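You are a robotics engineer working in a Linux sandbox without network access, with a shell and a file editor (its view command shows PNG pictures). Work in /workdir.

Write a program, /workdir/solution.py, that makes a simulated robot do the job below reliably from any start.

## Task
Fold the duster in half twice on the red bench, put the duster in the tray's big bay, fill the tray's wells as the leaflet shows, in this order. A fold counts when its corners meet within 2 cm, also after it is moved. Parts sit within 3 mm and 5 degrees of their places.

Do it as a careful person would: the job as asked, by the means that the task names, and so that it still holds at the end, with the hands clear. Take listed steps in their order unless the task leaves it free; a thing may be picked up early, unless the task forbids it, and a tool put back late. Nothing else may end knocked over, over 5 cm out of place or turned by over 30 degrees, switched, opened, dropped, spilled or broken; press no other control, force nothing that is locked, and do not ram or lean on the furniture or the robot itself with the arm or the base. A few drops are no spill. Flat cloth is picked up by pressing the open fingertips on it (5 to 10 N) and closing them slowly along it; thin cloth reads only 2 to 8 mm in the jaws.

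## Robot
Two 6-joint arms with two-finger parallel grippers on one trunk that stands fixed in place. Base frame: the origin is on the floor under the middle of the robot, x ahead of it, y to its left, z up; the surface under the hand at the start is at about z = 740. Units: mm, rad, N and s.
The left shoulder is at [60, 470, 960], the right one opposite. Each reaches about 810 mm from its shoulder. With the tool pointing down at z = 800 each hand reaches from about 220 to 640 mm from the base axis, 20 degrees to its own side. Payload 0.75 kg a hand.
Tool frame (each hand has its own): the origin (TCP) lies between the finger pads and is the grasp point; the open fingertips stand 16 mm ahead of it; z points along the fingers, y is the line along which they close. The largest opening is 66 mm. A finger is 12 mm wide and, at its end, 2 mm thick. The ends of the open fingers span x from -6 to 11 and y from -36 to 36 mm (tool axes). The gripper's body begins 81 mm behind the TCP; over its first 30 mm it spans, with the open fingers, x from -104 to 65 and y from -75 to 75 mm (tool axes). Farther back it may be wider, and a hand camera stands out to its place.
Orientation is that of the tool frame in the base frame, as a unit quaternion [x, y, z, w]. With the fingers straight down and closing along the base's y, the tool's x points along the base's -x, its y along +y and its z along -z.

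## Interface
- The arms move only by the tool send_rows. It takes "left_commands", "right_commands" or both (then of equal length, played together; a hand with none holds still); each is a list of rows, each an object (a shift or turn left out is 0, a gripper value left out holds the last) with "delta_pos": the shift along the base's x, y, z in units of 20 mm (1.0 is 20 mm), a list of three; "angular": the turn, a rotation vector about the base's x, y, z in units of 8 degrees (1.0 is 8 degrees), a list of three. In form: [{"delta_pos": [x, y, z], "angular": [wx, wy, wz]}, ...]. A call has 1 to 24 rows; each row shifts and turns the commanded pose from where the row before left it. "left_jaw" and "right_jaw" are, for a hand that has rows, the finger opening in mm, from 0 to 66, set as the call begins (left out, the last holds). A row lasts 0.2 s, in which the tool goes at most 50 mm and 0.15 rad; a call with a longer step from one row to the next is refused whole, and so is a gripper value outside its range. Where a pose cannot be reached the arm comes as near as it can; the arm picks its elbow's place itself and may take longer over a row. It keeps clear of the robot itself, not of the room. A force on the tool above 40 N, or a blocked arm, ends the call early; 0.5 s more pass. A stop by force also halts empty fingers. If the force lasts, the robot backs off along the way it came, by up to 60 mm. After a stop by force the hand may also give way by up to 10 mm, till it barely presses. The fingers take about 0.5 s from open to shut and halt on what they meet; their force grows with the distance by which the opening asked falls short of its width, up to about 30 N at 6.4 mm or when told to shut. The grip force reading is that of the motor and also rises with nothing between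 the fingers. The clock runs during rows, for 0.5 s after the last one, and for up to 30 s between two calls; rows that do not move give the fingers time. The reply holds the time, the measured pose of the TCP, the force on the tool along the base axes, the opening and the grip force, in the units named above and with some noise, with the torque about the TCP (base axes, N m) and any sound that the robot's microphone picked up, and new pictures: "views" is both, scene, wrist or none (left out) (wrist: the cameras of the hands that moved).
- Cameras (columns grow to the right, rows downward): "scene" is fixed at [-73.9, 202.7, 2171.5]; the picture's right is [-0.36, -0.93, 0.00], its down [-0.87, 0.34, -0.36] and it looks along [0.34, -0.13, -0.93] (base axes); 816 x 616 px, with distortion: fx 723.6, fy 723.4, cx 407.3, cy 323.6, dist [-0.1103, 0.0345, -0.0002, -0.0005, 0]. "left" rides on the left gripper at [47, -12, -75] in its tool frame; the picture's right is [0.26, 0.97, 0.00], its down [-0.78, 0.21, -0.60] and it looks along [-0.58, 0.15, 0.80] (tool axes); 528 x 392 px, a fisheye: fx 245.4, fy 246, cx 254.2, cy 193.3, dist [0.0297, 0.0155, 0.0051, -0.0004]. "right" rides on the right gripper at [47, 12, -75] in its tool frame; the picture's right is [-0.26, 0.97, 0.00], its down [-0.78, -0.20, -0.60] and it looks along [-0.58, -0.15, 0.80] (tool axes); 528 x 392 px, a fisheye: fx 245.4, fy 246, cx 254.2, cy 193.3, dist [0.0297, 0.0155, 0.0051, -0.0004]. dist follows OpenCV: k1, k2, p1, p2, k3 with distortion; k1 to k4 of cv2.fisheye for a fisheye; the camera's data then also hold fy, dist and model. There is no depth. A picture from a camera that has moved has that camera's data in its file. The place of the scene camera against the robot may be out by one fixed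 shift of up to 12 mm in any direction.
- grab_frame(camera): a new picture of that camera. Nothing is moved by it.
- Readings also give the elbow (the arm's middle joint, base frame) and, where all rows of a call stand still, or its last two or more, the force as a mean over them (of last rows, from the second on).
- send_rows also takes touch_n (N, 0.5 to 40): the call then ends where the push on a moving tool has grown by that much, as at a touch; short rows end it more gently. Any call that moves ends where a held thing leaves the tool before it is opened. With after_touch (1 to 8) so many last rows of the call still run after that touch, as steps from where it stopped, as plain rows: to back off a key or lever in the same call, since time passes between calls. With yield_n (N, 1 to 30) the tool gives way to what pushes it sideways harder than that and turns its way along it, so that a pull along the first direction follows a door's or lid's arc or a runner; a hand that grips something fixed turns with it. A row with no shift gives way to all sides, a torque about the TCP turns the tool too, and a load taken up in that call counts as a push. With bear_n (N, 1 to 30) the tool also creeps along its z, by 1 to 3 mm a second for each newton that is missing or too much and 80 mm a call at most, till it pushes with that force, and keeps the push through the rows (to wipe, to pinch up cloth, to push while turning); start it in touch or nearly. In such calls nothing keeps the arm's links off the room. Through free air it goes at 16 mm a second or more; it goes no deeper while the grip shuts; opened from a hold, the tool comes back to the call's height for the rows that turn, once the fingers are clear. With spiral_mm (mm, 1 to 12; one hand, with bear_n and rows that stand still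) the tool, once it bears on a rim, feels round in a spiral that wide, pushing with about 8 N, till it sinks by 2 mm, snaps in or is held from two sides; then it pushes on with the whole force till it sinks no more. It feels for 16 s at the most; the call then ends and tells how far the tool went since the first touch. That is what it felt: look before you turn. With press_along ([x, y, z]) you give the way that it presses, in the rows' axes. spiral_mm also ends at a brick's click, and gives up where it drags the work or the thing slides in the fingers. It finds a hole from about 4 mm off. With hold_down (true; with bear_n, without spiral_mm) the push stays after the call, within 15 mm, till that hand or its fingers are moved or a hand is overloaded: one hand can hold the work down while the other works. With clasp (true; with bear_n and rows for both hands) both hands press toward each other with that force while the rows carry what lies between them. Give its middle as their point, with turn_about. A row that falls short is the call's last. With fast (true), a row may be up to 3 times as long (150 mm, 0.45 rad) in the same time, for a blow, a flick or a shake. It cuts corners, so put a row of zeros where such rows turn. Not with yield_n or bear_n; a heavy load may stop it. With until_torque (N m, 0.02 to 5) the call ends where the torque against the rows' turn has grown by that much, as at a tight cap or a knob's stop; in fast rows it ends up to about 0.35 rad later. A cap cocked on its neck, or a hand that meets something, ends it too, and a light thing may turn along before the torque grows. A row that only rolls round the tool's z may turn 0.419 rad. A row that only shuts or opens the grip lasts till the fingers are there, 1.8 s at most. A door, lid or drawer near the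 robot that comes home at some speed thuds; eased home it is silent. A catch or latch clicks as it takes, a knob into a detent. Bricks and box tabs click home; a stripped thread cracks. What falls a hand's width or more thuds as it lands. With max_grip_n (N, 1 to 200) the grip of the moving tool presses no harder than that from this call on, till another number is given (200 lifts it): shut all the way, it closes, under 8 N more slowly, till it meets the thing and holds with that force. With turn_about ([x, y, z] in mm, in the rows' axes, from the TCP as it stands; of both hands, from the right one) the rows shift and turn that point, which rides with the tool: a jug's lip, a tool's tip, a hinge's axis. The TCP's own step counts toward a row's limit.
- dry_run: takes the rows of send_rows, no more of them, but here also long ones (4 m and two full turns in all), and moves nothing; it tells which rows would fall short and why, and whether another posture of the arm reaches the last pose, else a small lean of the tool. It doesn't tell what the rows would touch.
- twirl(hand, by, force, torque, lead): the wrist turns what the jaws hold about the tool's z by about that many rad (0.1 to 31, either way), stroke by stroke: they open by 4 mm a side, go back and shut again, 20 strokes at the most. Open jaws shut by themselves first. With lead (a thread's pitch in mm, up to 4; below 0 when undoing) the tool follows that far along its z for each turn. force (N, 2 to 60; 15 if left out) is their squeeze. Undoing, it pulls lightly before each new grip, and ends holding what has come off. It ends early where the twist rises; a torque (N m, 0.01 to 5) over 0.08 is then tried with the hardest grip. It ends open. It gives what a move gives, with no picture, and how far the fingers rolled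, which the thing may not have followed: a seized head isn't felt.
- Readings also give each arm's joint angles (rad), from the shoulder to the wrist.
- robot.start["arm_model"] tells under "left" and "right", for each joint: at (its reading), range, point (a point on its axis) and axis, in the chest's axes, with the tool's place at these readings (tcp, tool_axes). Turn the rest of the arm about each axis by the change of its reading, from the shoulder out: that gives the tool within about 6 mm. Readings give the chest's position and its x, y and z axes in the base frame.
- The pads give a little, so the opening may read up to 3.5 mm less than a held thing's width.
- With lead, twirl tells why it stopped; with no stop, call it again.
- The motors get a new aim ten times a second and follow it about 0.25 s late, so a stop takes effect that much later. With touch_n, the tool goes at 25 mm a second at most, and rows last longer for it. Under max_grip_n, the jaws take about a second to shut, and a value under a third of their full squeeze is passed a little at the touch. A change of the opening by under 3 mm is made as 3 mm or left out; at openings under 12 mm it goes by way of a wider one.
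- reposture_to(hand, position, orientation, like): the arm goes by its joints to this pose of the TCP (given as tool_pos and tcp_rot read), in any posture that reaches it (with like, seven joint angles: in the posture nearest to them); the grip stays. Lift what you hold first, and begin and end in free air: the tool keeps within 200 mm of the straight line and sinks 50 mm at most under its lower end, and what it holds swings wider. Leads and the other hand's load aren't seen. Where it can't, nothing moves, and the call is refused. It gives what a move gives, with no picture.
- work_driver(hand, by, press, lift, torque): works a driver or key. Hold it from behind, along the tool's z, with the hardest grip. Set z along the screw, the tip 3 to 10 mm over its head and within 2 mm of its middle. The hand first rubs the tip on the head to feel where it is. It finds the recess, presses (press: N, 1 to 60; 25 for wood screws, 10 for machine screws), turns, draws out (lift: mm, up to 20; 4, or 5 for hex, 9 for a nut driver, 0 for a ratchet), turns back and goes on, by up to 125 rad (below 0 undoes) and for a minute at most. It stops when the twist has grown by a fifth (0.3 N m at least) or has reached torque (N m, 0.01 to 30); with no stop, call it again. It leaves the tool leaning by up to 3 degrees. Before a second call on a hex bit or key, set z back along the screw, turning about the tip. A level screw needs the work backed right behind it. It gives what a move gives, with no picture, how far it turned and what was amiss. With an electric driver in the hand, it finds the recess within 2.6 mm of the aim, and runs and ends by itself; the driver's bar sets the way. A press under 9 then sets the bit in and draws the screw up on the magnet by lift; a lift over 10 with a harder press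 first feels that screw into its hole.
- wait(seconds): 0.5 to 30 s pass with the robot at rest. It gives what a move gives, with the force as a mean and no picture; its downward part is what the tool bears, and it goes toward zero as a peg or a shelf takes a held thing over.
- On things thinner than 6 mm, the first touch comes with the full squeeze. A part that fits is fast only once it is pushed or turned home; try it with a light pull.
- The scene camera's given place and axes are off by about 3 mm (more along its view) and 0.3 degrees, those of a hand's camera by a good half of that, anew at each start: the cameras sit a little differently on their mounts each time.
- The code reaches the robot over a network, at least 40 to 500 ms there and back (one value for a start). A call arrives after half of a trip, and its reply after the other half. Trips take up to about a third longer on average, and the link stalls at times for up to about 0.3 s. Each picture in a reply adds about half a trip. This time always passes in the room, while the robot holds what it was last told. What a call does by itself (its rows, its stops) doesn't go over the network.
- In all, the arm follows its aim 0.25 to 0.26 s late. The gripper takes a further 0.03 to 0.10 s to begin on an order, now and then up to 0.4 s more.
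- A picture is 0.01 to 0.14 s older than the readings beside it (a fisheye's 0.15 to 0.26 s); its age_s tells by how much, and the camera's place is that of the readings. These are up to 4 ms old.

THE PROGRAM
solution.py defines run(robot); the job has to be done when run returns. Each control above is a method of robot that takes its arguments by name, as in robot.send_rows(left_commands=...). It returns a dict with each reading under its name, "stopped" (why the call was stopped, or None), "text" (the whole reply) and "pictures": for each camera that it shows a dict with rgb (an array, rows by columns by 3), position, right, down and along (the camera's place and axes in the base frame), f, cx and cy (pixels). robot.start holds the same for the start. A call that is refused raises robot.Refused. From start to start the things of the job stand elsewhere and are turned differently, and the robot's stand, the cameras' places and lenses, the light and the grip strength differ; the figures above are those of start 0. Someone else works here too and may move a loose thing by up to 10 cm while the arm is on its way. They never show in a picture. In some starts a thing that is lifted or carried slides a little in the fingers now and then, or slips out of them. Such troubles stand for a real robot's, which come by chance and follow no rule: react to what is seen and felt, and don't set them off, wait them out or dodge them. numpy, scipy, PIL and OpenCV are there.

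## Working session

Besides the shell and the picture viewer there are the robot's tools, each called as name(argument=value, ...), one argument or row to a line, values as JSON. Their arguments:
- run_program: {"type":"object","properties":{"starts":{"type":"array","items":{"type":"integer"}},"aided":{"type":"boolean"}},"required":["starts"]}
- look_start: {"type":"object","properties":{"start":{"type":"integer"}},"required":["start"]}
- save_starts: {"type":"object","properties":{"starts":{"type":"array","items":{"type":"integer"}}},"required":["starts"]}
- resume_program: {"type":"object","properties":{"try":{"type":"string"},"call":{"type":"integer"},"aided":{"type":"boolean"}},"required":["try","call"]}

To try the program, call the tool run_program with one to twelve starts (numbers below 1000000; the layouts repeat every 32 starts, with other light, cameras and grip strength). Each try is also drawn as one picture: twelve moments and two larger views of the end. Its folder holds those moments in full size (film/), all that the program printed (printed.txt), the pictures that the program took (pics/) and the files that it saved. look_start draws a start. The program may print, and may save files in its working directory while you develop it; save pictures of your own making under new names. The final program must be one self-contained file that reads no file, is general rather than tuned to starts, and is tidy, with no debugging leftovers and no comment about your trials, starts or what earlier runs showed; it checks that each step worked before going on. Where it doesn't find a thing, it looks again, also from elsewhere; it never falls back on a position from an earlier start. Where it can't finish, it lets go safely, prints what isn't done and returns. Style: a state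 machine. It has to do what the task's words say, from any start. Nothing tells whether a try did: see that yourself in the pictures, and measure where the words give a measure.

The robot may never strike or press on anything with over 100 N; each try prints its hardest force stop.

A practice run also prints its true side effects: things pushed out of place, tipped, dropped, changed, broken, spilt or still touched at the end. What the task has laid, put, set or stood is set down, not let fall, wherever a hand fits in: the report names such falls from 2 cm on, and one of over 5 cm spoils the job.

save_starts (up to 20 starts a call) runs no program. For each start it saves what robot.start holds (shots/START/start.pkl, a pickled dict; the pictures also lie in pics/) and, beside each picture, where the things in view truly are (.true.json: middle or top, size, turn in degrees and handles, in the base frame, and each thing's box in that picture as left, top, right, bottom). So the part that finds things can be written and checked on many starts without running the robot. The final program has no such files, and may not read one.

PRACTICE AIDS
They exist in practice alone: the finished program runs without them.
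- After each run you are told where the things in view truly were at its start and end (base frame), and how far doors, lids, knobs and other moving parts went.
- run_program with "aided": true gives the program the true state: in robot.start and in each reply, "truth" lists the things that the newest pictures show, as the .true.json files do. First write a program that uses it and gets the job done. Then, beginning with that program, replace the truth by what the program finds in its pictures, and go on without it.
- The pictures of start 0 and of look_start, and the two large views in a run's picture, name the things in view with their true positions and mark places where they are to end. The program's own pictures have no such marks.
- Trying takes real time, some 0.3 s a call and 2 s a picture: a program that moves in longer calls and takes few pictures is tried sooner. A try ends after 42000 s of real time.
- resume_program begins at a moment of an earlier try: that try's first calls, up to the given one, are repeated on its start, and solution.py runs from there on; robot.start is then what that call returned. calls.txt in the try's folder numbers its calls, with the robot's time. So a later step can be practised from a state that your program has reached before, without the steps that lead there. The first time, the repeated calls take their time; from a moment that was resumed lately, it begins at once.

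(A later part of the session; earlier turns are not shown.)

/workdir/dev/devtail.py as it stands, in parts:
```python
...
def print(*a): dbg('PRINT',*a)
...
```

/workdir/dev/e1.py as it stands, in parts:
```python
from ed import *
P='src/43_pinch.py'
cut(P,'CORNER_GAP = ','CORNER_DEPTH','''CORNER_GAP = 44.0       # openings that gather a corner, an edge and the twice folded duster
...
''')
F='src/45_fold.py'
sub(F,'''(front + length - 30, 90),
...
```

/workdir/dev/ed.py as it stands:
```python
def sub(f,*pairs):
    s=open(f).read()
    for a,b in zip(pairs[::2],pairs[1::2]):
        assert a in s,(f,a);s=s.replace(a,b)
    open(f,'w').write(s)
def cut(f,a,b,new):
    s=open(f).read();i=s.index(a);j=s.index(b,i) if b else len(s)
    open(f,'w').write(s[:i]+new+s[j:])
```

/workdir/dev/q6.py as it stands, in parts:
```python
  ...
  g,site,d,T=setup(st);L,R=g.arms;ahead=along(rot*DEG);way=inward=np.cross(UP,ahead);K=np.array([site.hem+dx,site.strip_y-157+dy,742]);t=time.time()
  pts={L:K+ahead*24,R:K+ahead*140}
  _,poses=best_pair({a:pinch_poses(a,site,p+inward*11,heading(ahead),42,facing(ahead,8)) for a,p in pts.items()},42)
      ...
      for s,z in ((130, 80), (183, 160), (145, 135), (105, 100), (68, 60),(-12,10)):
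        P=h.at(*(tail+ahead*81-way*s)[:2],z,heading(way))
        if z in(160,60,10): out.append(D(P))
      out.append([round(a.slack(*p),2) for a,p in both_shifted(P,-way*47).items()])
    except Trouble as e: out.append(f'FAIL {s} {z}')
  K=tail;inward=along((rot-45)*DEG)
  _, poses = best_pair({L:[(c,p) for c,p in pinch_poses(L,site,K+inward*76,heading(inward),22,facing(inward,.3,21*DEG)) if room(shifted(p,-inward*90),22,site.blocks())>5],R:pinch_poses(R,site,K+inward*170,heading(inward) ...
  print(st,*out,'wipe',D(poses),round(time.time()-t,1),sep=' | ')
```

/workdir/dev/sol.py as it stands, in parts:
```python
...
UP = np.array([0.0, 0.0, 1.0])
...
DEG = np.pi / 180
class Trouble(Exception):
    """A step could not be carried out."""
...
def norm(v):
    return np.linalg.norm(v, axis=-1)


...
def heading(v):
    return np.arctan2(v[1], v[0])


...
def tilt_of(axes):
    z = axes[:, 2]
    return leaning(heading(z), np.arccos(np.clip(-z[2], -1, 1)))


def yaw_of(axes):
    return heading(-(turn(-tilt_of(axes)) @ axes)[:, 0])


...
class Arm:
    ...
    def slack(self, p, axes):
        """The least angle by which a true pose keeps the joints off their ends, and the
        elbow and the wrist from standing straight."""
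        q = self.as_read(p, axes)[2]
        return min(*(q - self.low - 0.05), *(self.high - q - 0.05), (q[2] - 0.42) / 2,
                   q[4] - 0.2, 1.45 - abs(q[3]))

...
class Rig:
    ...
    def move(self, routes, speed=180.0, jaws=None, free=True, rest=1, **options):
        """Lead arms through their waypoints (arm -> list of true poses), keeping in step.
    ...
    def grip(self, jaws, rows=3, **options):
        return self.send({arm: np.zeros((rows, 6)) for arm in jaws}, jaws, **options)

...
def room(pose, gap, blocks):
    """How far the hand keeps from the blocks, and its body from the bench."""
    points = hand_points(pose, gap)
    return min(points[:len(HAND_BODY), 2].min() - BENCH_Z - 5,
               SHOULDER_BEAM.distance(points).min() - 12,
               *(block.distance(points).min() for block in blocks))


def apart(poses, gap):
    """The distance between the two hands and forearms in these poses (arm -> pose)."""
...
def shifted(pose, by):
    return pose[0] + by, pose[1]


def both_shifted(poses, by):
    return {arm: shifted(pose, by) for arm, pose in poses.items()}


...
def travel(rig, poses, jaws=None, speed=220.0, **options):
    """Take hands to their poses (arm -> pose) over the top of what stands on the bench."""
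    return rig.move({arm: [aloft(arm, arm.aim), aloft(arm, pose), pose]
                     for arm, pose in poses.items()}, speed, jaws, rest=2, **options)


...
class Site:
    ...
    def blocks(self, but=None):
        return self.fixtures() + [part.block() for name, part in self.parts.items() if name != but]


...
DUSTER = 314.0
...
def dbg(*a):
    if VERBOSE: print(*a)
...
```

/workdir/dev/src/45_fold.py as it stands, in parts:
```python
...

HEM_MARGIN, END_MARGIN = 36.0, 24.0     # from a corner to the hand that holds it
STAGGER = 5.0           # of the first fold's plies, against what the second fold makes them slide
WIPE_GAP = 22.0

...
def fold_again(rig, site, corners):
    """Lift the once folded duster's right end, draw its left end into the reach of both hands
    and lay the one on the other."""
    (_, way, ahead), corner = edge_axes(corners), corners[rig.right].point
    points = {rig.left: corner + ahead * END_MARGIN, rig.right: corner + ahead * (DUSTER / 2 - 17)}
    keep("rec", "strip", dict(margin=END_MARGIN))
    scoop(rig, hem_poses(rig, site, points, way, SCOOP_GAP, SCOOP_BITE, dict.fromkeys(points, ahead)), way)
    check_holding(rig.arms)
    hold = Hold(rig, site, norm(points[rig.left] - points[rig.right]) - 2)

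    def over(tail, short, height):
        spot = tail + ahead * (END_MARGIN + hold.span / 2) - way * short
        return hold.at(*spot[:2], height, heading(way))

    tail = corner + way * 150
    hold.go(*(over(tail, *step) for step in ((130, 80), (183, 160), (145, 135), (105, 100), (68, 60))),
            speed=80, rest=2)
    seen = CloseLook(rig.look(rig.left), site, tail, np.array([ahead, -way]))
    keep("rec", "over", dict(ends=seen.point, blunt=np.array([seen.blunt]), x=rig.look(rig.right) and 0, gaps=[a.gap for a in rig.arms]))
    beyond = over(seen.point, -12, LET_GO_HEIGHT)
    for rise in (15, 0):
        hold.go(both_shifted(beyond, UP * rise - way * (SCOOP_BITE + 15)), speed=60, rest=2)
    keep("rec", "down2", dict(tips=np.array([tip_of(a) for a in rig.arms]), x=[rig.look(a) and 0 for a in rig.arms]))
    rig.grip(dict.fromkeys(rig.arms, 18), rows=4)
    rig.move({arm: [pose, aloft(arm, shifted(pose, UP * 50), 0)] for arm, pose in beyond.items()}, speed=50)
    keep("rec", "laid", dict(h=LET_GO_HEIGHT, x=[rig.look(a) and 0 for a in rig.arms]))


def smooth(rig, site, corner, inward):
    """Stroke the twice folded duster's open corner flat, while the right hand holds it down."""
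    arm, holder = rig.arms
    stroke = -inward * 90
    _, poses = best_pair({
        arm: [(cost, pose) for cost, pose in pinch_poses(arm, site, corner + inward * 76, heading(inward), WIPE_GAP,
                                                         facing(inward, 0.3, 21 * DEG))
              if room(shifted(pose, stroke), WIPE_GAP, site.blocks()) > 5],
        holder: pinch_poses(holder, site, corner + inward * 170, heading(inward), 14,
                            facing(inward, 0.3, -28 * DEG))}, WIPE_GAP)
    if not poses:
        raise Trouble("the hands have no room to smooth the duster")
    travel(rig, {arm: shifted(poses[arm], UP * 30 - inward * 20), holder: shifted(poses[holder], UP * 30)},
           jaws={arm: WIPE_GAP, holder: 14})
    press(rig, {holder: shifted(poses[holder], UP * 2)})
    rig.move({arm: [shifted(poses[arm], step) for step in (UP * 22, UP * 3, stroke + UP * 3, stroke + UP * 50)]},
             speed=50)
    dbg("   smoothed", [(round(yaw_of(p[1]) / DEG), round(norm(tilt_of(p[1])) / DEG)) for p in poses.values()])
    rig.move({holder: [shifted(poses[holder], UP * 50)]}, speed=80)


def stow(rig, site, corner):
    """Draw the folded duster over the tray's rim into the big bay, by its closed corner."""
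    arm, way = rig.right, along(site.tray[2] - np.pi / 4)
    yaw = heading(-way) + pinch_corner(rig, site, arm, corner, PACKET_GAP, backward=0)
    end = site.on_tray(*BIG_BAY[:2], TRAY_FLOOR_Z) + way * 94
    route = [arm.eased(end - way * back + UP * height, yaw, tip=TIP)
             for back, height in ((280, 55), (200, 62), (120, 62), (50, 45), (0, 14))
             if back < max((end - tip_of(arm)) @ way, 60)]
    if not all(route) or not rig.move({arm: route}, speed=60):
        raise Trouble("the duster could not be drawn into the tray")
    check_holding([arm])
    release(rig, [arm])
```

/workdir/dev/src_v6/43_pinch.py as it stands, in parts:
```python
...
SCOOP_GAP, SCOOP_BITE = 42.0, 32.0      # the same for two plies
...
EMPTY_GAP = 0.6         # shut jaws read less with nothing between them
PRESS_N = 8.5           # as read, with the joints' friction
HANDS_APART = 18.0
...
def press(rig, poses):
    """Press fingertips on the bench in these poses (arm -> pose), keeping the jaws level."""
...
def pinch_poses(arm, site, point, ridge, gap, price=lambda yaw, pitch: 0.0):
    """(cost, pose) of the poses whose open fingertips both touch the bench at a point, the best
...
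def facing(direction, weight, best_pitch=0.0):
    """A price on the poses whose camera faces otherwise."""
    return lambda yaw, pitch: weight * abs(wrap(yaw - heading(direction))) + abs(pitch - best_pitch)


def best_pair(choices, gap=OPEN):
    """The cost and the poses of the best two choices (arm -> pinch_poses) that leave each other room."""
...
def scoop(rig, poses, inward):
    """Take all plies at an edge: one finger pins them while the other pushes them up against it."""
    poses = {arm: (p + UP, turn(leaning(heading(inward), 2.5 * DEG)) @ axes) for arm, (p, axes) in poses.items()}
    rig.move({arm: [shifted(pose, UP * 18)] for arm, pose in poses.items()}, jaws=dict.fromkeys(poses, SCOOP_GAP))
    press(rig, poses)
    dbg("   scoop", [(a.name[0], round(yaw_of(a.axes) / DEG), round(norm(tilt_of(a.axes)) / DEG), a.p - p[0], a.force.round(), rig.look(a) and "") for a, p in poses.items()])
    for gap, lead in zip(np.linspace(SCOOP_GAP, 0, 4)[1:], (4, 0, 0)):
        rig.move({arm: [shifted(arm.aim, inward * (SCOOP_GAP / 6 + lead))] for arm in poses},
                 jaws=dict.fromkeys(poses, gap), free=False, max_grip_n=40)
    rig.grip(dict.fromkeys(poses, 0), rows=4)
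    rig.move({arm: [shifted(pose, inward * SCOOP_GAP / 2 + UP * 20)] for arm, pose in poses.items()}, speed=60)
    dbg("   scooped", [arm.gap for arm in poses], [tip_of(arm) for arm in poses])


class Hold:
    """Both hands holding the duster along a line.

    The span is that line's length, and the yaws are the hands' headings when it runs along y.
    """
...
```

View /workdir/tmp/a.png

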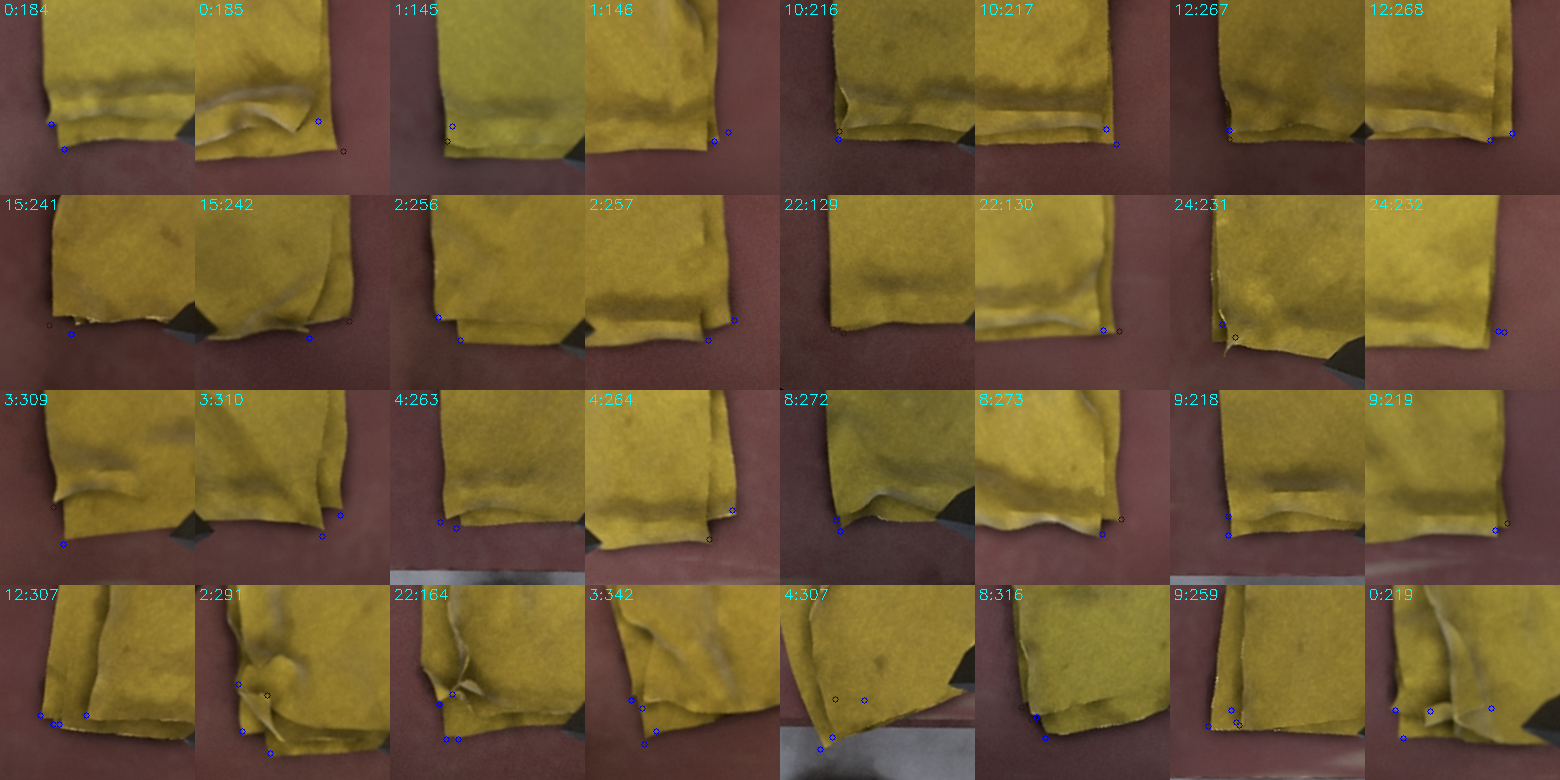

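```bash
cd /workdir/dev; cat > e2.py <<'E'
from ed import *
f='src/45_fold.py'
sub(f,'36.0, 24.0 ','36.0, 34.0 ','STAGGER = 5.0','STAGGER = 2.0','(DUSTER / 2 - 17)','(DUSTER / 2 - 14)','WIPE_GAP = 22.0','WIPE_GAP = 24.0')
cut(f,'def smooth(','def stow','''def smooth(rig, site, end, way):
    """Stroke the twice folded duster flat, this way toward a point of its open end, while the
    right hand holds its crease down."""
    arm, holder = rig.arms
    stroke, back = way * 95, heading(-way)
    _, poses = best_pair({
        arm: [(cost, pose) for cost, pose in pinch_poses(arm, site, end - way * 78, back, WIPE_GAP,
                                                         facing(way, 3, -24 * DEG))
              if room(shifted(pose, stroke), WIPE_GAP, site.blocks()) > 5],
        holder: pinch_poses(holder, site, end - way * 138, back, 14, facing(way, 1, 35 * DEG))}, WIPE_GAP)
    if not poses:
        raise Trouble("the hands have no room to smooth the duster")
    travel(rig, {arm: shifted(poses[arm], UP * 45 + way * 40), holder: shifted(poses[holder], UP * 30)},
           jaws={arm: WIPE_GAP, holder: 14})
    press(rig, {holder: shifted(poses[holder], UP * 2)})
    rig.move({arm: [shifted(poses[arm], UP * 24)]})
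    rig.move({arm: [shifted(poses[arm], step) for step in (UP * 4, stroke + UP * 4, stroke + UP * 55)]}, speed=50)
    dbg("   smoothed", [(round(yaw_of(p[1]) / DEG), round(norm(tilt_of(p[1])) / DEG)) for p in poses.values()])
    rig.move({holder: [shifted(poses[holder], UP * 50)]}, speed=80)


''')
sub('src/43_pinch.py','''    rig.grip(dict.fromkeys(poses, 0), rows=4)
    rig.move({arm: [shifted(pose, inward * SCOOP_GAP / 2''','''    rig.grip(dict.fromkeys(poses, 0), rows=4)
    for _ in range(3):
        loose = [arm for arm in poses if arm.gap > LOOSE_GAP]
        dbg("   squeeze", [arm.gap for arm in poses])
        if not loose:
            break
        rig.grip(dict.fromkeys(loose, 14))
        rig.grip(dict.fromkeys(loose, 0), rows=4, max_grip_n=200)
    rig.move({arm: [shifted(pose, inward * SCOOP_GAP / 2''','PRESS_N = 8.5','LOOSE_GAP = 5.5         # two plies that read more let the inner one slide out\nPRESS_N = 8.5')
cut('q6.py',"  K=tail;inward","  print(st",'''  for a in (27,115):
    end=tail+ahead*a;back=heading(-way)
    _, poses = best_pair({L:[(c,p) for c,p in pinch_poses(L,site,end-way*78,back,24,facing(way,3,-24*DEG)) if room(shifted(p,way*95),24,site.blocks())>5],R:pinch_poses(R,site,end-way*138,back,14,facing(way,1,35*DEG))},24)
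    out.append(poses and (D(poses),round(apart(poses,24))))
''')
sub('q6.py','ahead*24,R:K+ahead*140','ahead*34,R:K+ahead*143','114','107','ahead*81','ahead*88',"*out,'wipe',D(poses),","*out,","      out.append([round(a.slack(*p),2) for a,p in both_shifted(P,-way*47).items()])\n","")
E
python e2.py; ./build.sh; python q6.py; cat src/55_parts.py
```

```text
22 | -12/35>-12 0/0>0 | -11/38>-12 0/7>147 | -9/40>-10 0/8>77 | -11/36>-18 -11/32>78 | None | ('90/27>-90 114/35>114', 15) | 2.5
22 | 3/34>4 4/0>0 | 4/36>-6 2/8>173 | 0/37>2 0/17>107 | 10/32>-27 12/37>77 | None | None | 3.6
22 | -4/34>-4 -4/0>0 | -3/36>-10 -5/7>171 | -4/39>-1 -4/12>80 | -5/40>-6 -9/34>63 | None | ('85/27>-94 110/34>110', 15) | 2.7
0 | -4/27>-4 -4/7>176 | -4/36>-19 -7/10>-176 | -3/37>-1 -3/4>105 | -4/37>-19 -11/24>74 | None | None | 3.0
4 | 0/27>0 0/7>-180 | 0/28>-26 0/26>116 | 0/26>-22 0/28>119 | 2/36>0 -8/33>78 | ('90/21>-90 90/35>90', 10) | ('90/21>-90 90/35>90', 10) | 1.8
9 | -12/42>-12 0/7>0 | -3/35>-41 0/19>127 | -12/37>-16 2/18>89 | -12/42>-13 -4/36>63 | ('90/21>-90 90/35>90', 10) | ('90/27>-90 90/35>90', 19) | 2.0
9 | -20/42>-20 3/7>3 | -20/38>-28 2/16>117 | -19/33>-14 0/31>98 | -23/44>-6 0/44>69 | ('92/21>-87 92/35>92', 10) | ('92/27>-87 92/35>92', 19) | 2.1
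# ---------------------------------------------------------------- handling the parts

GRIP_HEIGHTS = {"soap bottle": 55, "oil bottle": 55, "beeswax tin": 35, "cork rubber": 43}
STICK_GRIP_HEIGHT = 48
PART_GRIP_N = 40
WELL_DEPTH = TRAY_PLATE_Z - TRAY_FLOOR_Z


def grip_point(part):
    if part.lean > 45 * DEG:
        return at_height(part.middle + part.axes[:, 2] * 6,
                         max(part.middle[2] + 4, part.skin()[:, 2].min() + 18))
    return part.foot + part.axes[:, 2] * GRIP_HEIGHTS.get(part.name, STICK_GRIP_HEIGHT)


def width_along(part, direction):
    return np.ptp(np.concatenate(part.shape.pieces) @ (direction @ part.axes))


def hand_for(held, part):
    """The pose of a hand that gives a part, held so in it, this pose."""
    axes = part.axes @ held.axes.T
    return part.foot - axes @ held.foot, axes


def plan_grasp(arm, site, part, to_seat):
    """A pose to take the part in, with the jaws' opening; to_seat asks for the upright grasp
    that the wells leave room for."""
    shape, point = part.shape, grip_point(part)
    bearing, lying = arm.bearing(point), abs(part.lean - np.pi / 2) < 45 * DEG
    facing = heading(-part.axes[:, 2] if lying else part.axes[:, 0])
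    if lying:
        yaws = facing + np.array([0, np.pi])
    elif shape.round:
        yaws = np.arange(-180, 180, 10) * DEG
    elif to_seat:
        yaws = facing + np.arange(0, 2 * np.pi - 0.1, shape.period)
    else:
        slant = np.arctan2(*shape.size)
        yaws = facing + np.add.outer((0, np.pi), (0, np.pi / 2, slant, -slant)).ravel()

    def cost(yaw, pitch):
        if lying:
            return abs(pitch * np.cos(yaw - facing) - 45 * DEG)
        if to_seat:
            return abs(pitch) * 9 + abs(wrap(yaw)) if 0 <= pitch < 11 * DEG else np.inf
        by_edges = not shape.round and abs(wrap(yaw - facing, np.pi / 2)) > 0.1
        return abs(pitch - 10 * DEG) + 0.2 * abs(wrap(yaw - bearing)) + by_edges if pitch > -0.3 else np.inf

    for play, margin in ((26, 9), (16, 6), (12, 2)):
        gap = min(OPEN, max(shape.size) + play)
        pose = best_pose(arm, point, cost, gap, site.blocks(but=part.name), margin=margin, yaws=yaws,
                         also=lambda pose: arm.slack(*shifted(pose, UP * 25)) > -0.02)
        if pose:
            return pose, gap
    return None


def backed(pose, part, extra):
    """The pose from which the fingers slide over the part to grasp it."""
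    depth = part.skin()[:, 2].max() - pose[0][2] + TIP
    way = unit(UP - pose[1][:, 2])
    return shifted(pose, way * (depth + extra) / way[2])


def sight_part(rig, site, name, views):
    part = find_part(name, views, site, near=site.parts[name].middle)
    if part is None:
        raise Trouble(f"the {name} is not where it was")
    site.parts[name] = part
    return part


def feel_held(rig, arm, held, spread=(2, 1.5, 1.5, 1.5, 4, 3)):
    """Look how a part sits in the jaws."""
    view = rig.look(arm)
    if arm.gap < min(held.shape.size) - 7:
        raise Trouble(f"the {held.name} is not in the {arm.name} hand")
    return trace(held.carried(view.tool), [view], spread, view.tool[1], (9, 6, 4, 2)).within(view.tool), view


def approach(rig, arm, pose):
    if norm((pose[0] - arm.p)[:2]) > 30 or norm(turn_of(pose[1] @ arm.axes.T)) > 20 * DEG:
        travel(rig, {arm: pose}, jaws={arm: OPEN})
    rig.settle({arm: pose}, within=2.5, tries=2)


def take_part(rig, site, arm, name, to_seat):
    """Close in on a part, looking anew after each move, and grasp it. Gives its pose in the hand."""
    part = site.parts[name]
    for extra, askew in ((60, 0), (14, 20), (14, 20), (14, 360)):
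        plan = plan_grasp(arm, site, part, to_seat)
        if plan is None:
            raise Trouble(f"the {arm.name} hand has no way to grasp the {name}")
        approach(rig, arm, backed(plan[0], part, extra))
        before, part = part, sight_part(rig, site, name, [rig.look(arm)])
        plan = plan_grasp(arm, site, part, to_seat)
        if plan and norm(part.middle - before.middle) < 8 and norm(turn_of(plan[0][1] @ arm.axes.T)) < askew * DEG:
            break
    else:
        raise Trouble(f"the {name} does not keep still")
    pose, gap = plan
    if askew > 20:
        approach(rig, arm, backed(pose, part, 14))
    rig.move({arm: [backed(pose, part, 6)]}, jaws={arm: gap})
    rig.move({arm: [pose]}, speed=70)
    rig.settle({arm: pose}, within=1.5, tries=2)
    rig.grip({arm: 0}, rows=5, max_grip_n=PART_GRIP_N)
    dbg("grasp", name, arm.name, arm.gap, width_along(part, pose[1][:, 1]), arm.p - pose[0], yaw_of(pose[1]) / DEG, norm(tilt_of(pose[1])) / DEG)
    if not -6 < arm.gap - width_along(part, pose[1][:, 1]) < 3:
        raise Trouble(f"the jaws did not shut squarely on the {name}")
    held = arm.held = part.within((arm.p, arm.axes))
    return feel_held(rig, arm, held.nudged(np.r_[0, -held.middle[1], 0, 0, 0, 0]), (2, 1, 0.5, 1, 2, 3))[0]


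def low_route(arm, site, held, start, end, via):
    """Poses from start to end by way of a point, each as low as what stands there allows,
    and a cost that grows with their height; None if there is no such way."""
    blocks = site.blocks(but=held.name)
    yaws = [arm.spell(*pose)[3] for pose in (start, end)]
    tilts = [tilt_of(pose[1]) @ rot_z(yaw) for pose, yaw in zip((start, end), yaws)]
    corners = np.array([start[0], via, end[0]])
    run = np.r_[0, np.cumsum(norm(np.diff(corners, axis=0)) + 1e-3)]
    count = 2 + int(max(run[-1] / 22, abs(yaws[1] - yaws[0]) / 0.12, norm(tilts[1] - tilts[0]) / 0.12))
    poses, lifts = [], []
    for share in np.linspace(0, 1, count):
        axes = (rot_z(np.interp(share, (0, 1), yaws))
                @ turn(tilts[0] + (tilts[1] - tilts[0]) * share) @ DOWN)
        p = np.array([np.interp(share * run[-1], run, values) for values in corners.T])
        skin = held.carried((p, axes)).skin()
        drop = UP * (BENCH_Z - skin[:, 2].min())
        lift = next((lift for lift in (14, 28, 42, 56, 76, 110)
                     if min(block.distance(skin + drop + UP * lift).min() for block in blocks) > 9
                     and room((p + drop + UP * lift, axes), arm.gap, blocks) > 7), None)
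        if (lift is None or arm.slack(p + drop + UP * lift, axes) < -0.04
                or 0 < share < 1 and outside_by(to_local(site.bench, p), 0, 0, *BENCH_SIZE) > -30):
            return None
        poses.append((p + drop, axes))
        lifts.append(lift)
    lifts = ndimage.maximum_filter1d(lifts, 3)
    return ((lifts + 20.0) ** 2).sum(), [shifted(pose, UP * lift) for pose, lift in zip(poses, lifts)]


def carry(rig, site, arm, held, goal):
    """Carry a part to just over the hand's goal, round other things rather than high over them."""
    start = arm.aim
    aside = np.cross(UP, unit(goal[0] - start[0]))
    vias = [start[0] + (goal[0] - start[0]) * share + aside * by for share, by
            in [(0.5, 0)] + list(itertools.product((0.1, 0.5, 0.95), (-140, -70, 70, 140)))]
    routes = list(filter(None, (low_route(arm, site, held, start, goal, via) for via in vias)))
    route = (min(routes, key=lambda route: route[0])[1] if routes else
             [shifted(start, UP * 25), aloft(arm, start, TRAVEL_Z + 10), aloft(arm, goal, TRAVEL_Z + 10)])
    dbg("carry", len(routes), [int(held.carried(pose).foot[2] - BENCH_Z) for pose in route])
    if not rig.move({arm: route}, speed=130) and arm.gap < min(held.shape.size) - 7:
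        raise Trouble(f"the {held.name} slipped out of the {arm.name} hand")
    if rig.halt:
        raise Trouble(f"the {held.name} could not be carried: {rig.halt}")


def let_go(rig, arm, part, play):
    rig.grip({arm: min(OPEN, arm.gap + play)}, rows=3)
    arm.held = None
    arm.resync()
    rig.move({arm: [backed(arm.aim, part, 20)]}, speed=70)


def plan_stand(arm, site, held, grasp, spots):
    """The held part stood upright on the first of the spots that has room for it, or None."""
    blocks = site.blocks(but=held.name)
    now = held.carried(grasp)
    righting = turn(unit(np.cross(now.axes[:, 2], UP)) * now.lean) @ now.axes
    own_yaw = yaw_of(righting @ held.axes.T)
    for clearance, spot in itertools.product((62, 46), spots):
        if site.floor(spot) > BENCH_Z or min(block.distance(spot) for block in blocks) < clearance:
            continue
        for swing in sorted(np.arange(-160, 161, 20) * DEG, key=abs):
            part = Part(held.name, spot, rot_z(arm.bearing(spot) + swing - own_yaw) @ righting)
            pose = hand_for(held, part)
            if room(pose, arm.gap + 20, blocks) > 10 and arm.slack(*pose) > 0.05:
                return part
    return None


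def stand_part(rig, site, arm, held, spots):
    part = plan_stand(arm, site, held, arm.aim, spots)
    if part is None:
        raise Trouble(f"there is no room to stand the {held.name}")
    carry(rig, site, arm, held, hand_for(held, part))
    held, _ = feel_held(rig, arm, held)
    pose = hand_for(held, part)
    dbg("set down", held.foot, turn_of(held.axes) / DEG, part.foot)
    rig.settle({arm: shifted(pose, UP * 9)}, within=2, tries=2)
    for depth in (2, 5, 8, 11):
        rig.move({arm: [shifted(pose, -UP * depth)]}, speed=30, free=False, rest=2)
        dbg("   down", arm.p - pose[0], arm.force)
        if arm.p[2] < pose[0][2] + 0.5 or arm.force[2] > 7:
            break
    site.parts[part.name] = part
    let_go(rig, arm, part, 20)
    sight_part(rig, site, part.name, [rig.look(arm)])


def seated(site, name, like=None):
    """The part in its well, turned the one of the fitting ways that is nearest to like."""
    shape, yaw = SHAPES[name], site.tray[2]
    if like is not None:
        now = heading(like.axes[:, 0])
        yaw = now if shape.round else now + wrap(yaw - now, shape.period)
    return Part(name, site.on_tray(*WELLS[name][:2], TRAY_FLOOR_Z), rot_z(yaw))


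def tray_in_view(site, view, hidden=(), reaches=(10, 6, 4, 2)):
    """The tray's place as a close view shows it, and how much higher it seems there."""
    view = copy.copy(view)
    view.clear = view.clear.copy()
    for part in hidden:
        if view.sees(part.skin()).any():
            outline = view.project(part.outline(view)[:, 0]).astype(np.int32)
            cv2.fillConvexPoly(view.clear, cv2.convexHull(outline), 0)
    view.clear = cv2.erode(view.clear, disc(3))
    model = np.r_[TRAY_INNER_EDGES, rectangle_edges(0, 0, *TRAY_SIZE, TRAY_RIM_Z, 40, 5, outward=-1)]
    light = np.sqrt(edge_images(view)[2]) * 12
    mean = np.r_[site.tray, 0]
    place, misses = mean, None
    for reach in reaches:
        edges = model @ rot_z(place[2]).T
        edges[:, 0] += place[[0, 1, 3]]
        found, pixels, normals = snap(view, light, edges, reach, 6)

        def misses(values, own=model[found, 0], pixels=pixels, normals=normals):
            return ((view.project(to_world(values, own) + UP * values[3]) - pixels) * normals).sum(1)
        place = improve([(np.r_[:4], misses)], place, mean, np.array([4, 4, 0.03, 2]),
                        max(0.6, reach / 4), steps=3)
    dbg("   tray", place * [1, 1, 57.3, 1], len(misses(place)), (abs(misses(place)) < 1).sum())
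    if (abs(misses(place)) < 1).sum() < 20:
        raise Trouble("the tray is not where it was")
    return place[:3], place[3]


def line_up(rig, site, arm, held):
    """Bring the part down to just over its well, comparing the two in the hand's pictures.

    Each step goes on downward from the last aim, since the joints' friction spoils a step that
    turns back. Gives the part's pose in the hand, and how far it is from the well's mouth.
    """
    others = [part for name, part in site.parts.items() if name != held.name]
    for height in (11, 8, 5.5, 3.5, 2, None):
        held, view = feel_held(rig, arm, held)
        part = held.carried(view.tool)
        site.tray, rise = tray_in_view(site, view, others + [part])
        goal = seated(site, held.name, like=part)
        off, askew = part.foot - at_height(goal.foot, TRAY_PLATE_Z + rise), norm(turn_of(part.axes @ goal.axes.T))
        dbg("   off", off, turn_of(part.axes @ goal.axes.T) / DEG, "held", held.foot, held.axes[:, 2] / DEG, rise)
        keep("off", held.name, off)
        if height is None or norm(off[:2]) < 0.7 and off[2] < 6 and askew < 2.5 * DEG:
            return held, off
        if askew > (1.2 if height > 10 else 2.5) * DEG:
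            pose = shifted(hand_for(held, goal), UP * (rise + WELL_DEPTH + height))
        else:
            pose = shifted(arm.aim, UP * min(height, off[2] - 0.5) - off)
        rig.move({arm: [pose]}, speed=50, rest=2, free=False)


def seat_part(rig, site, arm, held):
    """Carry a held part to its well, lower it in and let it go."""
    def lower(shift):
        rig.move({arm: [shifted(arm.aim, shift)]}, speed=25, free=False)
        dbg("   in", arm.p - mouth, arm.force)
        return mouth[2] - arm.p[2]

    name = held.name
    goal = seated(site, name, like=held.carried((arm.p, attitude(site.tray[2]))))
    carry(rig, site, arm, held, hand_for(held, goal))
    for attempt in range(12):
        held, off = line_up(rig, site, arm, held)
        mouth = arm.p - off
        if lower(-off * [0.5, 0.5, 1] - UP * 6) < 3 and attempt % 3 == 2:
            rig.send({arm: np.zeros((3, 6))}, bear_n=3, spiral_mm=3)
            arm.resync()
            dbg("   felt", arm.p - mouth, arm.force)
        if mouth[2] - arm.p[2] > 3 and lower(UP * (mouth[2] - arm.p[2] - WELL_DEPTH - 1)) > WELL_DEPTH - 6:
            site.parts[name] = seated(site, name)
            return let_go(rig, arm, site.parts[name], 11)
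        dbg("   blocked", rig.look(arm) and "")
        keep("off", name, np.zeros(3))
        rig.move({arm: [(at_height(arm.p, mouth[2] + 18), arm.aim[1])]}, speed=50, rest=2)
    raise Trouble(f"the {name} does not go into its well")


def sits_in_well(site, name, views):
    """Whether the views show the part upright and home in its well."""
    home = seated(site, name)
    score = likeness(home.shape, home.middle[None], home.axes[None], views)[0]
    part = trace(home, views, (3, 3, 4, 3, 3, 3))
    dbg("sits", name, score, part.middle - home.middle, part.lean / DEG, support(home, views), support(part, views))
    keep("part", name)
    return score > 0.3 and norm(part.middle - home.middle) < 7 and part.lean < 8 * DEG
```

```bash
cd /workdir/dev && wc -l src/*.py && cat src/45_fold.py
```

```text
    47 src/00_head.py
   143 src/10_geom.py
   265 src/20_arm.py
    58 src/25_mask.py
   135 src/27_room.py
   236 src/30_world.py
    96 src/35_survey.py
   197 src/40_cloth.py
   251 src/43_pinch.py
   234 src/45_fold.py
   268 src/50_shapes.py
   297 src/55_parts.py
   305 src/60_job.py
  2532 total
# ---------------------------------------------------------------- spreading the duster

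def lay_flat(hold):
    front, length = hold.site.front, DUSTER - 24
    end = hold.site.hem + length - 10
    hold.lift(DUSTER, max(front + 60, 360), hold.site.lane)
    hold.draw_on(length + 15, hold.site.lane, (front + 90, 150), (end - 60, 90), (end, 12))
    release(hold.rig, hold.rig.arms)


def take_side(rig, site, outline, attempt):
    """Pinch one ply at both ends of a straight side; None if the duster has none within reach.

    A side that is too short is stretched a little, which draws its pleats out.
    """
    frame, plans = outline.frame(), []
    blunt = norm(outline.points - frame[:, None]).min(1)
    for i in (0, 1, 3) if outline.area > 0.55 * DUSTER ** 2 else (0,):
        ends = frame[[i, i - 3]]
        across, short = np.cross(unit(ends[0] - ends[1]), UP), DUSTER - 6 - norm(ends[0] - ends[1])
        fault = abs(short) / 25 + blunt[[i, i - 3]].max() / 20
        if fault > 3 or not outline.covers(np.linspace(*ends, 12)[1:-1] + across * 30).all():
            continue
        left, right = sorted(ends, key=lambda point: -point[1])
        edges = {arm: Edge(point + across * 34, unit(right - left) * arm.side)
                 for arm, point in zip(rig.arms, (left, right))}
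        cost, poses = plan_edges(site, edges, 20, 0.5)
        plans.append((cost / 2 + fault - abs(across[0]) * (-1) ** attempt / 2, short, edges, poses))
    _, short, edges, poses = min(plans, key=lambda plan: plan[0], default=[None] * 4)
    if not poses or outline.area < 0.42 * DUSTER ** 2:
        return None
    dbg("take side", [plan[:2] for plan in plans], [edge.point for edge in edges.values()])
    poses = find_edges(rig, site, edges, poses)
    pinch(rig, poses, EDGE_GAP)
    check_holding(poses)
    hold = Hold(rig, site)
    hold.span += np.clip(short, 0, 25) - sum(EDGE_GAP / 2 * abs(arm.axes[:, 1] @ edge.inward)
                                             for arm, edge in edges.items())
    return hold


def edge_spots(outline):
    """Places just inside the outline, a hand's width from a corner: (fault, point, inward)."""
    spots = []
    for corner, sign in itertools.product(outline.corners(), (1, -1)):
        run = outline.stretch(corner.index + sign * 75 - 15, corner.index + sign * 75 + 15)
        point, way = run.mean(0), unit(run[-1] - run[0])
        inward = np.cross(UP, way) * (1 if outline.covers(point + np.cross(UP, way) * 8)[0] else -1)
        bend = abs(unit(point - corner.point) @ inward) + (75 - norm(point - corner.point)) / 30
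        spots.append((bend + abs(corner.angle - 85 * DEG), point + inward * 12, inward))
    return spots


def pinch_nearest_corner(rig, site, arm, middle):
    """Have a hand pinch the corner of the duster that lies nearest to the robot."""
    travel(rig, {arm: arm.gazing(middle + [-10, arm.side * 150, 210], middle, below=5 * DEG)},
           jaws={arm: OPEN})
    outline = Outline([rig.look(arm), rig.overview()], site)
    short = max(site.front + 45, 300) - outline.points[:, 0].min()
    if short > 0:
        holder = rig.other(arm)
        pose = holder.eased(tip_of(holder) + np.array([0.6, 0, 0.9]) * (short + 15), yaw_of(holder.axes),
                            most=80 * DEG, tip=TIP)
        rig.move({holder: [pose or holder.aim]}, speed=80, rest=2)
        dbg("drawn further", short, pose is not None)
        outline = Outline([rig.look(arm), rig.overview()], site)
    keep("outline", outline)
    corner = min(filter(outline.is_free, outline.corners(150 * DEG)),
                 key=lambda corner: corner.point[0], default=None)
    if corner is None:
        raise Trouble("the duster trails no corner")
    dbg("nearest corner", corner.point, corner.angle / DEG)
    return pinch_corner(rig, site, arm, corner, CORNER_GAP)


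def pinch_heap(rig, site, outline, attempt):
    """Pinch a heaped duster beside one of its corners; a tight bundle, whose sides are creases,
    at the corner that it has trailed. Gives the arm that did it."""
    spots = sorted(edge_spots(outline), key=lambda spot: spot[0] + (spot[1][1] - site.lane) / 400)
    spots = spots[attempt % 3:] + spots + [(0, outline.middle, along(0))]
    if outline.box()[1] < 0.8 * DUSTER and attempt % 4:
        spots = [(0, corner.point + corner.inward * 18, corner.inward)
                 for corner in sorted(outline.corners(), key=lambda corner: corner.point @ [3, -1, 0])] + spots
    for _, point, inward in spots:
        for arm in sorted(rig.arms, key=lambda arm: arm.side * (site.lane + 40 - point[1])):
            for _, pose in pinch_poses(arm, site, point, heading(inward), 40):
                dbg("first grip", arm.name, point)
                hover(rig, site, {arm: pose})
                pinch(rig, {arm: pose}, 40)
                check_holding([arm])
                return arm
    raise Trouble("the duster lies out of reach")


def shake_out(rig, site, outline, attempt):
    """Take a heaped duster by two neighbouring corners.

    Hung from a point beside one corner, it trails the opposite corner. Stretched between these
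    two it falls in a lopsided fold that bares a third corner, next to the second.
    """
    front, y = site.front, site.lane
    first = pinch_heap(rig, site, outline, attempt)
    second, yaw, start = rig.other(first), yaw_of(first.axes), (outline.middle + tip_of(first)) / 2
    lane = first.side * 30 + y * 0.7
    route = [first.eased(np.array([x, y, BENCH_Z + height]), yaw, most=80 * DEG, tip=TIP) for x, y, height in (
        (min(start[0], 480), start[1], 240), (front + 60, lane, 420), (front - 50, lane, 420),
        (front - 25, lane, 230), (front + 120, lane, 170),
        (max(front, 270) + 315, lane + first.side * 40, 140))]
    if not all(route) or not rig.move({first: route}, speed=110):
        raise Trouble("the duster could not be lifted")
    check_holding([first])
    twists = {second: pinch_nearest_corner(rig, site, second, np.array([front + 130, lane, CLOTH_Z]))}
    hold = Hold(rig, site, min(norm(tip_of(first) - tip_of(second)) + 25, 350),
                {first: yaw, second: -second.side * np.pi / 2})
    hold.lift(245, max(front + 60, 360), y + 15)
    hold.draw_on(245, y + 15, (front + 90, 80), (max(front + 50, 330) + 203, 50))
    release(rig, [first])
    twists[first] = pinch_nearest_corner(rig, site, first, np.array([front + 110, y, CLOTH_Z]))
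    yaws = {arm: twists[arm] - arm.side * np.pi / 4 for arm in rig.arms}
    gathered = sum(CORNER_GAP * (CORNER_DEPTH / np.sqrt(2) + abs(np.cos(yaw)) / 2) for yaw in yaws.values())
    dbg("spans", DUSTER - 10 - gathered, norm(hold.line()))
    return Hold(rig, site, min(DUSTER - 10 - gathered, norm(hold.line()) + 15), yaws)


# ---------------------------------------------------------------- folding the duster

HEM_MARGIN, END_MARGIN = 36.0, 34.0     # from a corner to the hand that holds it
STAGGER = 2.0           # of the first fold's plies, against what the second fold makes them slide
WIPE_GAP = 24.0


def hem_poses(rig, site, points, inward, gap, bite, facings):
    """Poses that shut across a hem at these points (arm -> point), the cameras facing given ways."""
    ridge = heading(inward) + np.pi / 2
    _, poses = best_pair({arm: pinch_poses(arm, site, point + inward * (bite - gap / 2), ridge, gap,
                                           facing(facings[arm], 8)) for arm, point in points.items()}, gap)
    return find_edges(rig, site, {arm: Edge(point, inward) for arm, point in points.items()}, poses)


def drop_hem(hold):
    """Open the jaws a little above the cloth, which lets what they had gathered unfold."""
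    hold.rig.grip(dict.fromkeys(hold.last, 50), rows=5)
    hold.rig.move({arm: [aloft(arm, shifted(pose, UP * 40), 0)] for arm, pose in hold.last.items()}, speed=60)


def fold_once(rig, site, corners):
    """Hang the spread duster from its near hem, draw its lower half onto the bench and lay the
    held hem over the trailing one."""
    (_, way, ahead), length, y = edge_axes(corners), DUSTER - HEM_BITE, site.strip_y
    points = {arm: corner.point - way * arm.side * HEM_MARGIN for arm, corner in corners.items()}
    keep("rec", "before", dict(margin=HEM_MARGIN))
    pinch(rig, hem_poses(rig, site, points, ahead, HEM_GAP, HEM_BITE, {arm: -way * arm.side for arm in points}),
          HEM_GAP)
    check_holding(rig.arms)
    hold = Hold(rig, site, DUSTER - 2 * HEM_MARGIN - 5)
    hold.lift(length, max(site.front + 60, hold.middle()[0]), y)
    hold.draw_on(length, y, (site.front + 90, 150), (site.hem + length - 40, 100))
    hold.go(*(hold.at(site.hem + ahead, y, height) for ahead, height in ((165, 112), (105, 98), (65, 60))),
            speed=80, rest=2)
    ends = {arm: CloseLook(rig.look(arm), site, np.array([site.hem, y + arm.side * DUSTER / 2, CLOTH_Z]),
                           np.array([along(0), along(-arm.side * np.pi / 2)])) for arm in rig.arms}
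    keep("rec", "over", dict(ends=np.array([e.point for e in ends.values()]), blunt=np.array([min(e.blunt, 99) for e in ends.values()])))
    middle, way, ahead = edge_axes(ends)
    if not are_sharp(ends) or abs(2 * norm(ends[rig.left].point - middle) - DUSTER + 6) > 20:
        hold.go(hold.at(site.hem + length - 40, y, 90), hold.at(site.hem + length, y, 12))
        release(rig, rig.arms)
        raise Trouble("the duster's trailing hem did not lie flat")
    for _ in range(2):
        hold.go(hold.at(*(middle + ahead * (HEM_BITE - 4) + way * STAGGER)[:2], 30, heading(ahead)), speed=60, rest=2)
    drop_hem(hold)
    keep("rec", "laid", dict(h=30, x=[rig.look(a) and 0 for a in rig.arms]))


def fold_again(rig, site, corners):
    """Lift the once folded duster's right end, draw its left end into the reach of both hands
    and lay the one on the other."""
    (_, way, ahead), corner = edge_axes(corners), corners[rig.right].point
    points = {rig.left: corner + ahead * END_MARGIN, rig.right: corner + ahead * (DUSTER / 2 - 14)}
    keep("rec", "strip", dict(margin=END_MARGIN))
    scoop(rig, hem_poses(rig, site, points, way, SCOOP_GAP, SCOOP_BITE, dict.fromkeys(points, ahead)), way)
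    check_holding(rig.arms)
    hold = Hold(rig, site, norm(points[rig.left] - points[rig.right]) - 2)

    def over(tail, short, height):
        spot = tail + ahead * (END_MARGIN + hold.span / 2) - way * short
        return hold.at(*spot[:2], height, heading(way))

    tail = corner + way * 150
    hold.go(*(over(tail, *step) for step in ((130, 80), (183, 160), (145, 135), (105, 100), (68, 60))),
            speed=80, rest=2)
    seen = CloseLook(rig.look(rig.left), site, tail, np.array([ahead, -way]))
    keep("rec", "over", dict(ends=seen.point, blunt=np.array([seen.blunt]), x=rig.look(rig.right) and 0, gaps=[a.gap for a in rig.arms]))
    beyond = over(seen.point, -12, LET_GO_HEIGHT)
    for rise in (15, 0):
        hold.go(both_shifted(beyond, UP * rise - way * (SCOOP_BITE + 15)), speed=60, rest=2)
    keep("rec", "down2", dict(tips=np.array([tip_of(a) for a in rig.arms]), x=[rig.look(a) and 0 for a in rig.arms]))
    rig.grip(dict.fromkeys(rig.arms, 18), rows=4)
    rig.move({arm: [pose, aloft(arm, shifted(pose, UP * 50), 0)] for arm, pose in beyond.items()}, speed=50)
    keep("rec", "laid", dict(h=LET_GO_HEIGHT, x=[rig.look(a) and 0 for a in rig.arms]))


def smooth(rig, site, end, way):
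    """Stroke the twice folded duster flat, this way toward a point of its open end, while the
    right hand holds its crease down."""
    arm, holder = rig.arms
    stroke, back = way * 95, heading(-way)
    _, poses = best_pair({
        arm: [(cost, pose) for cost, pose in pinch_poses(arm, site, end - way * 78, back, WIPE_GAP,
                                                         facing(way, 3, -24 * DEG))
              if room(shifted(pose, stroke), WIPE_GAP, site.blocks()) > 5],
        holder: pinch_poses(holder, site, end - way * 138, back, 14, facing(way, 1, 35 * DEG))}, WIPE_GAP)
    if not poses:
        raise Trouble("the hands have no room to smooth the duster")
    travel(rig, {arm: shifted(poses[arm], UP * 45 + way * 40), holder: shifted(poses[holder], UP * 30)},
           jaws={arm: WIPE_GAP, holder: 14})
    press(rig, {holder: shifted(poses[holder], UP * 2)})
    rig.move({arm: [shifted(poses[arm], UP * 24)]})
    rig.move({arm: [shifted(poses[arm], step) for step in (UP * 4, stroke + UP * 4, stroke + UP * 55)]}, speed=50)
    dbg("   smoothed", [(round(yaw_of(p[1]) / DEG), round(norm(tilt_of(p[1])) / DEG)) for p in poses.values()])
    rig.move({holder: [shifted(poses[holder], UP * 50)]}, speed=80)


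def stow(rig, site, corner):
    """Draw the folded duster over the tray's rim into the big bay, by its closed corner."""
    arm, way = rig.right, along(site.tray[2] - np.pi / 4)
    yaw = heading(-way) + pinch_corner(rig, site, arm, corner, PACKET_GAP, backward=0)
    end = site.on_tray(*BIG_BAY[:2], TRAY_FLOOR_Z) + way * 94
    route = [arm.eased(end - way * back + UP * height, yaw, tip=TIP)
             for back, height in ((280, 55), (200, 62), (120, 62), (50, 45), (0, 14))
             if back < max((end - tip_of(arm)) @ way, 60)]
    if not all(route) or not rig.move({arm: route}, speed=60):
        raise Trouble("the duster could not be drawn into the tray")
    check_holding([arm])
    release(rig, [arm])
```

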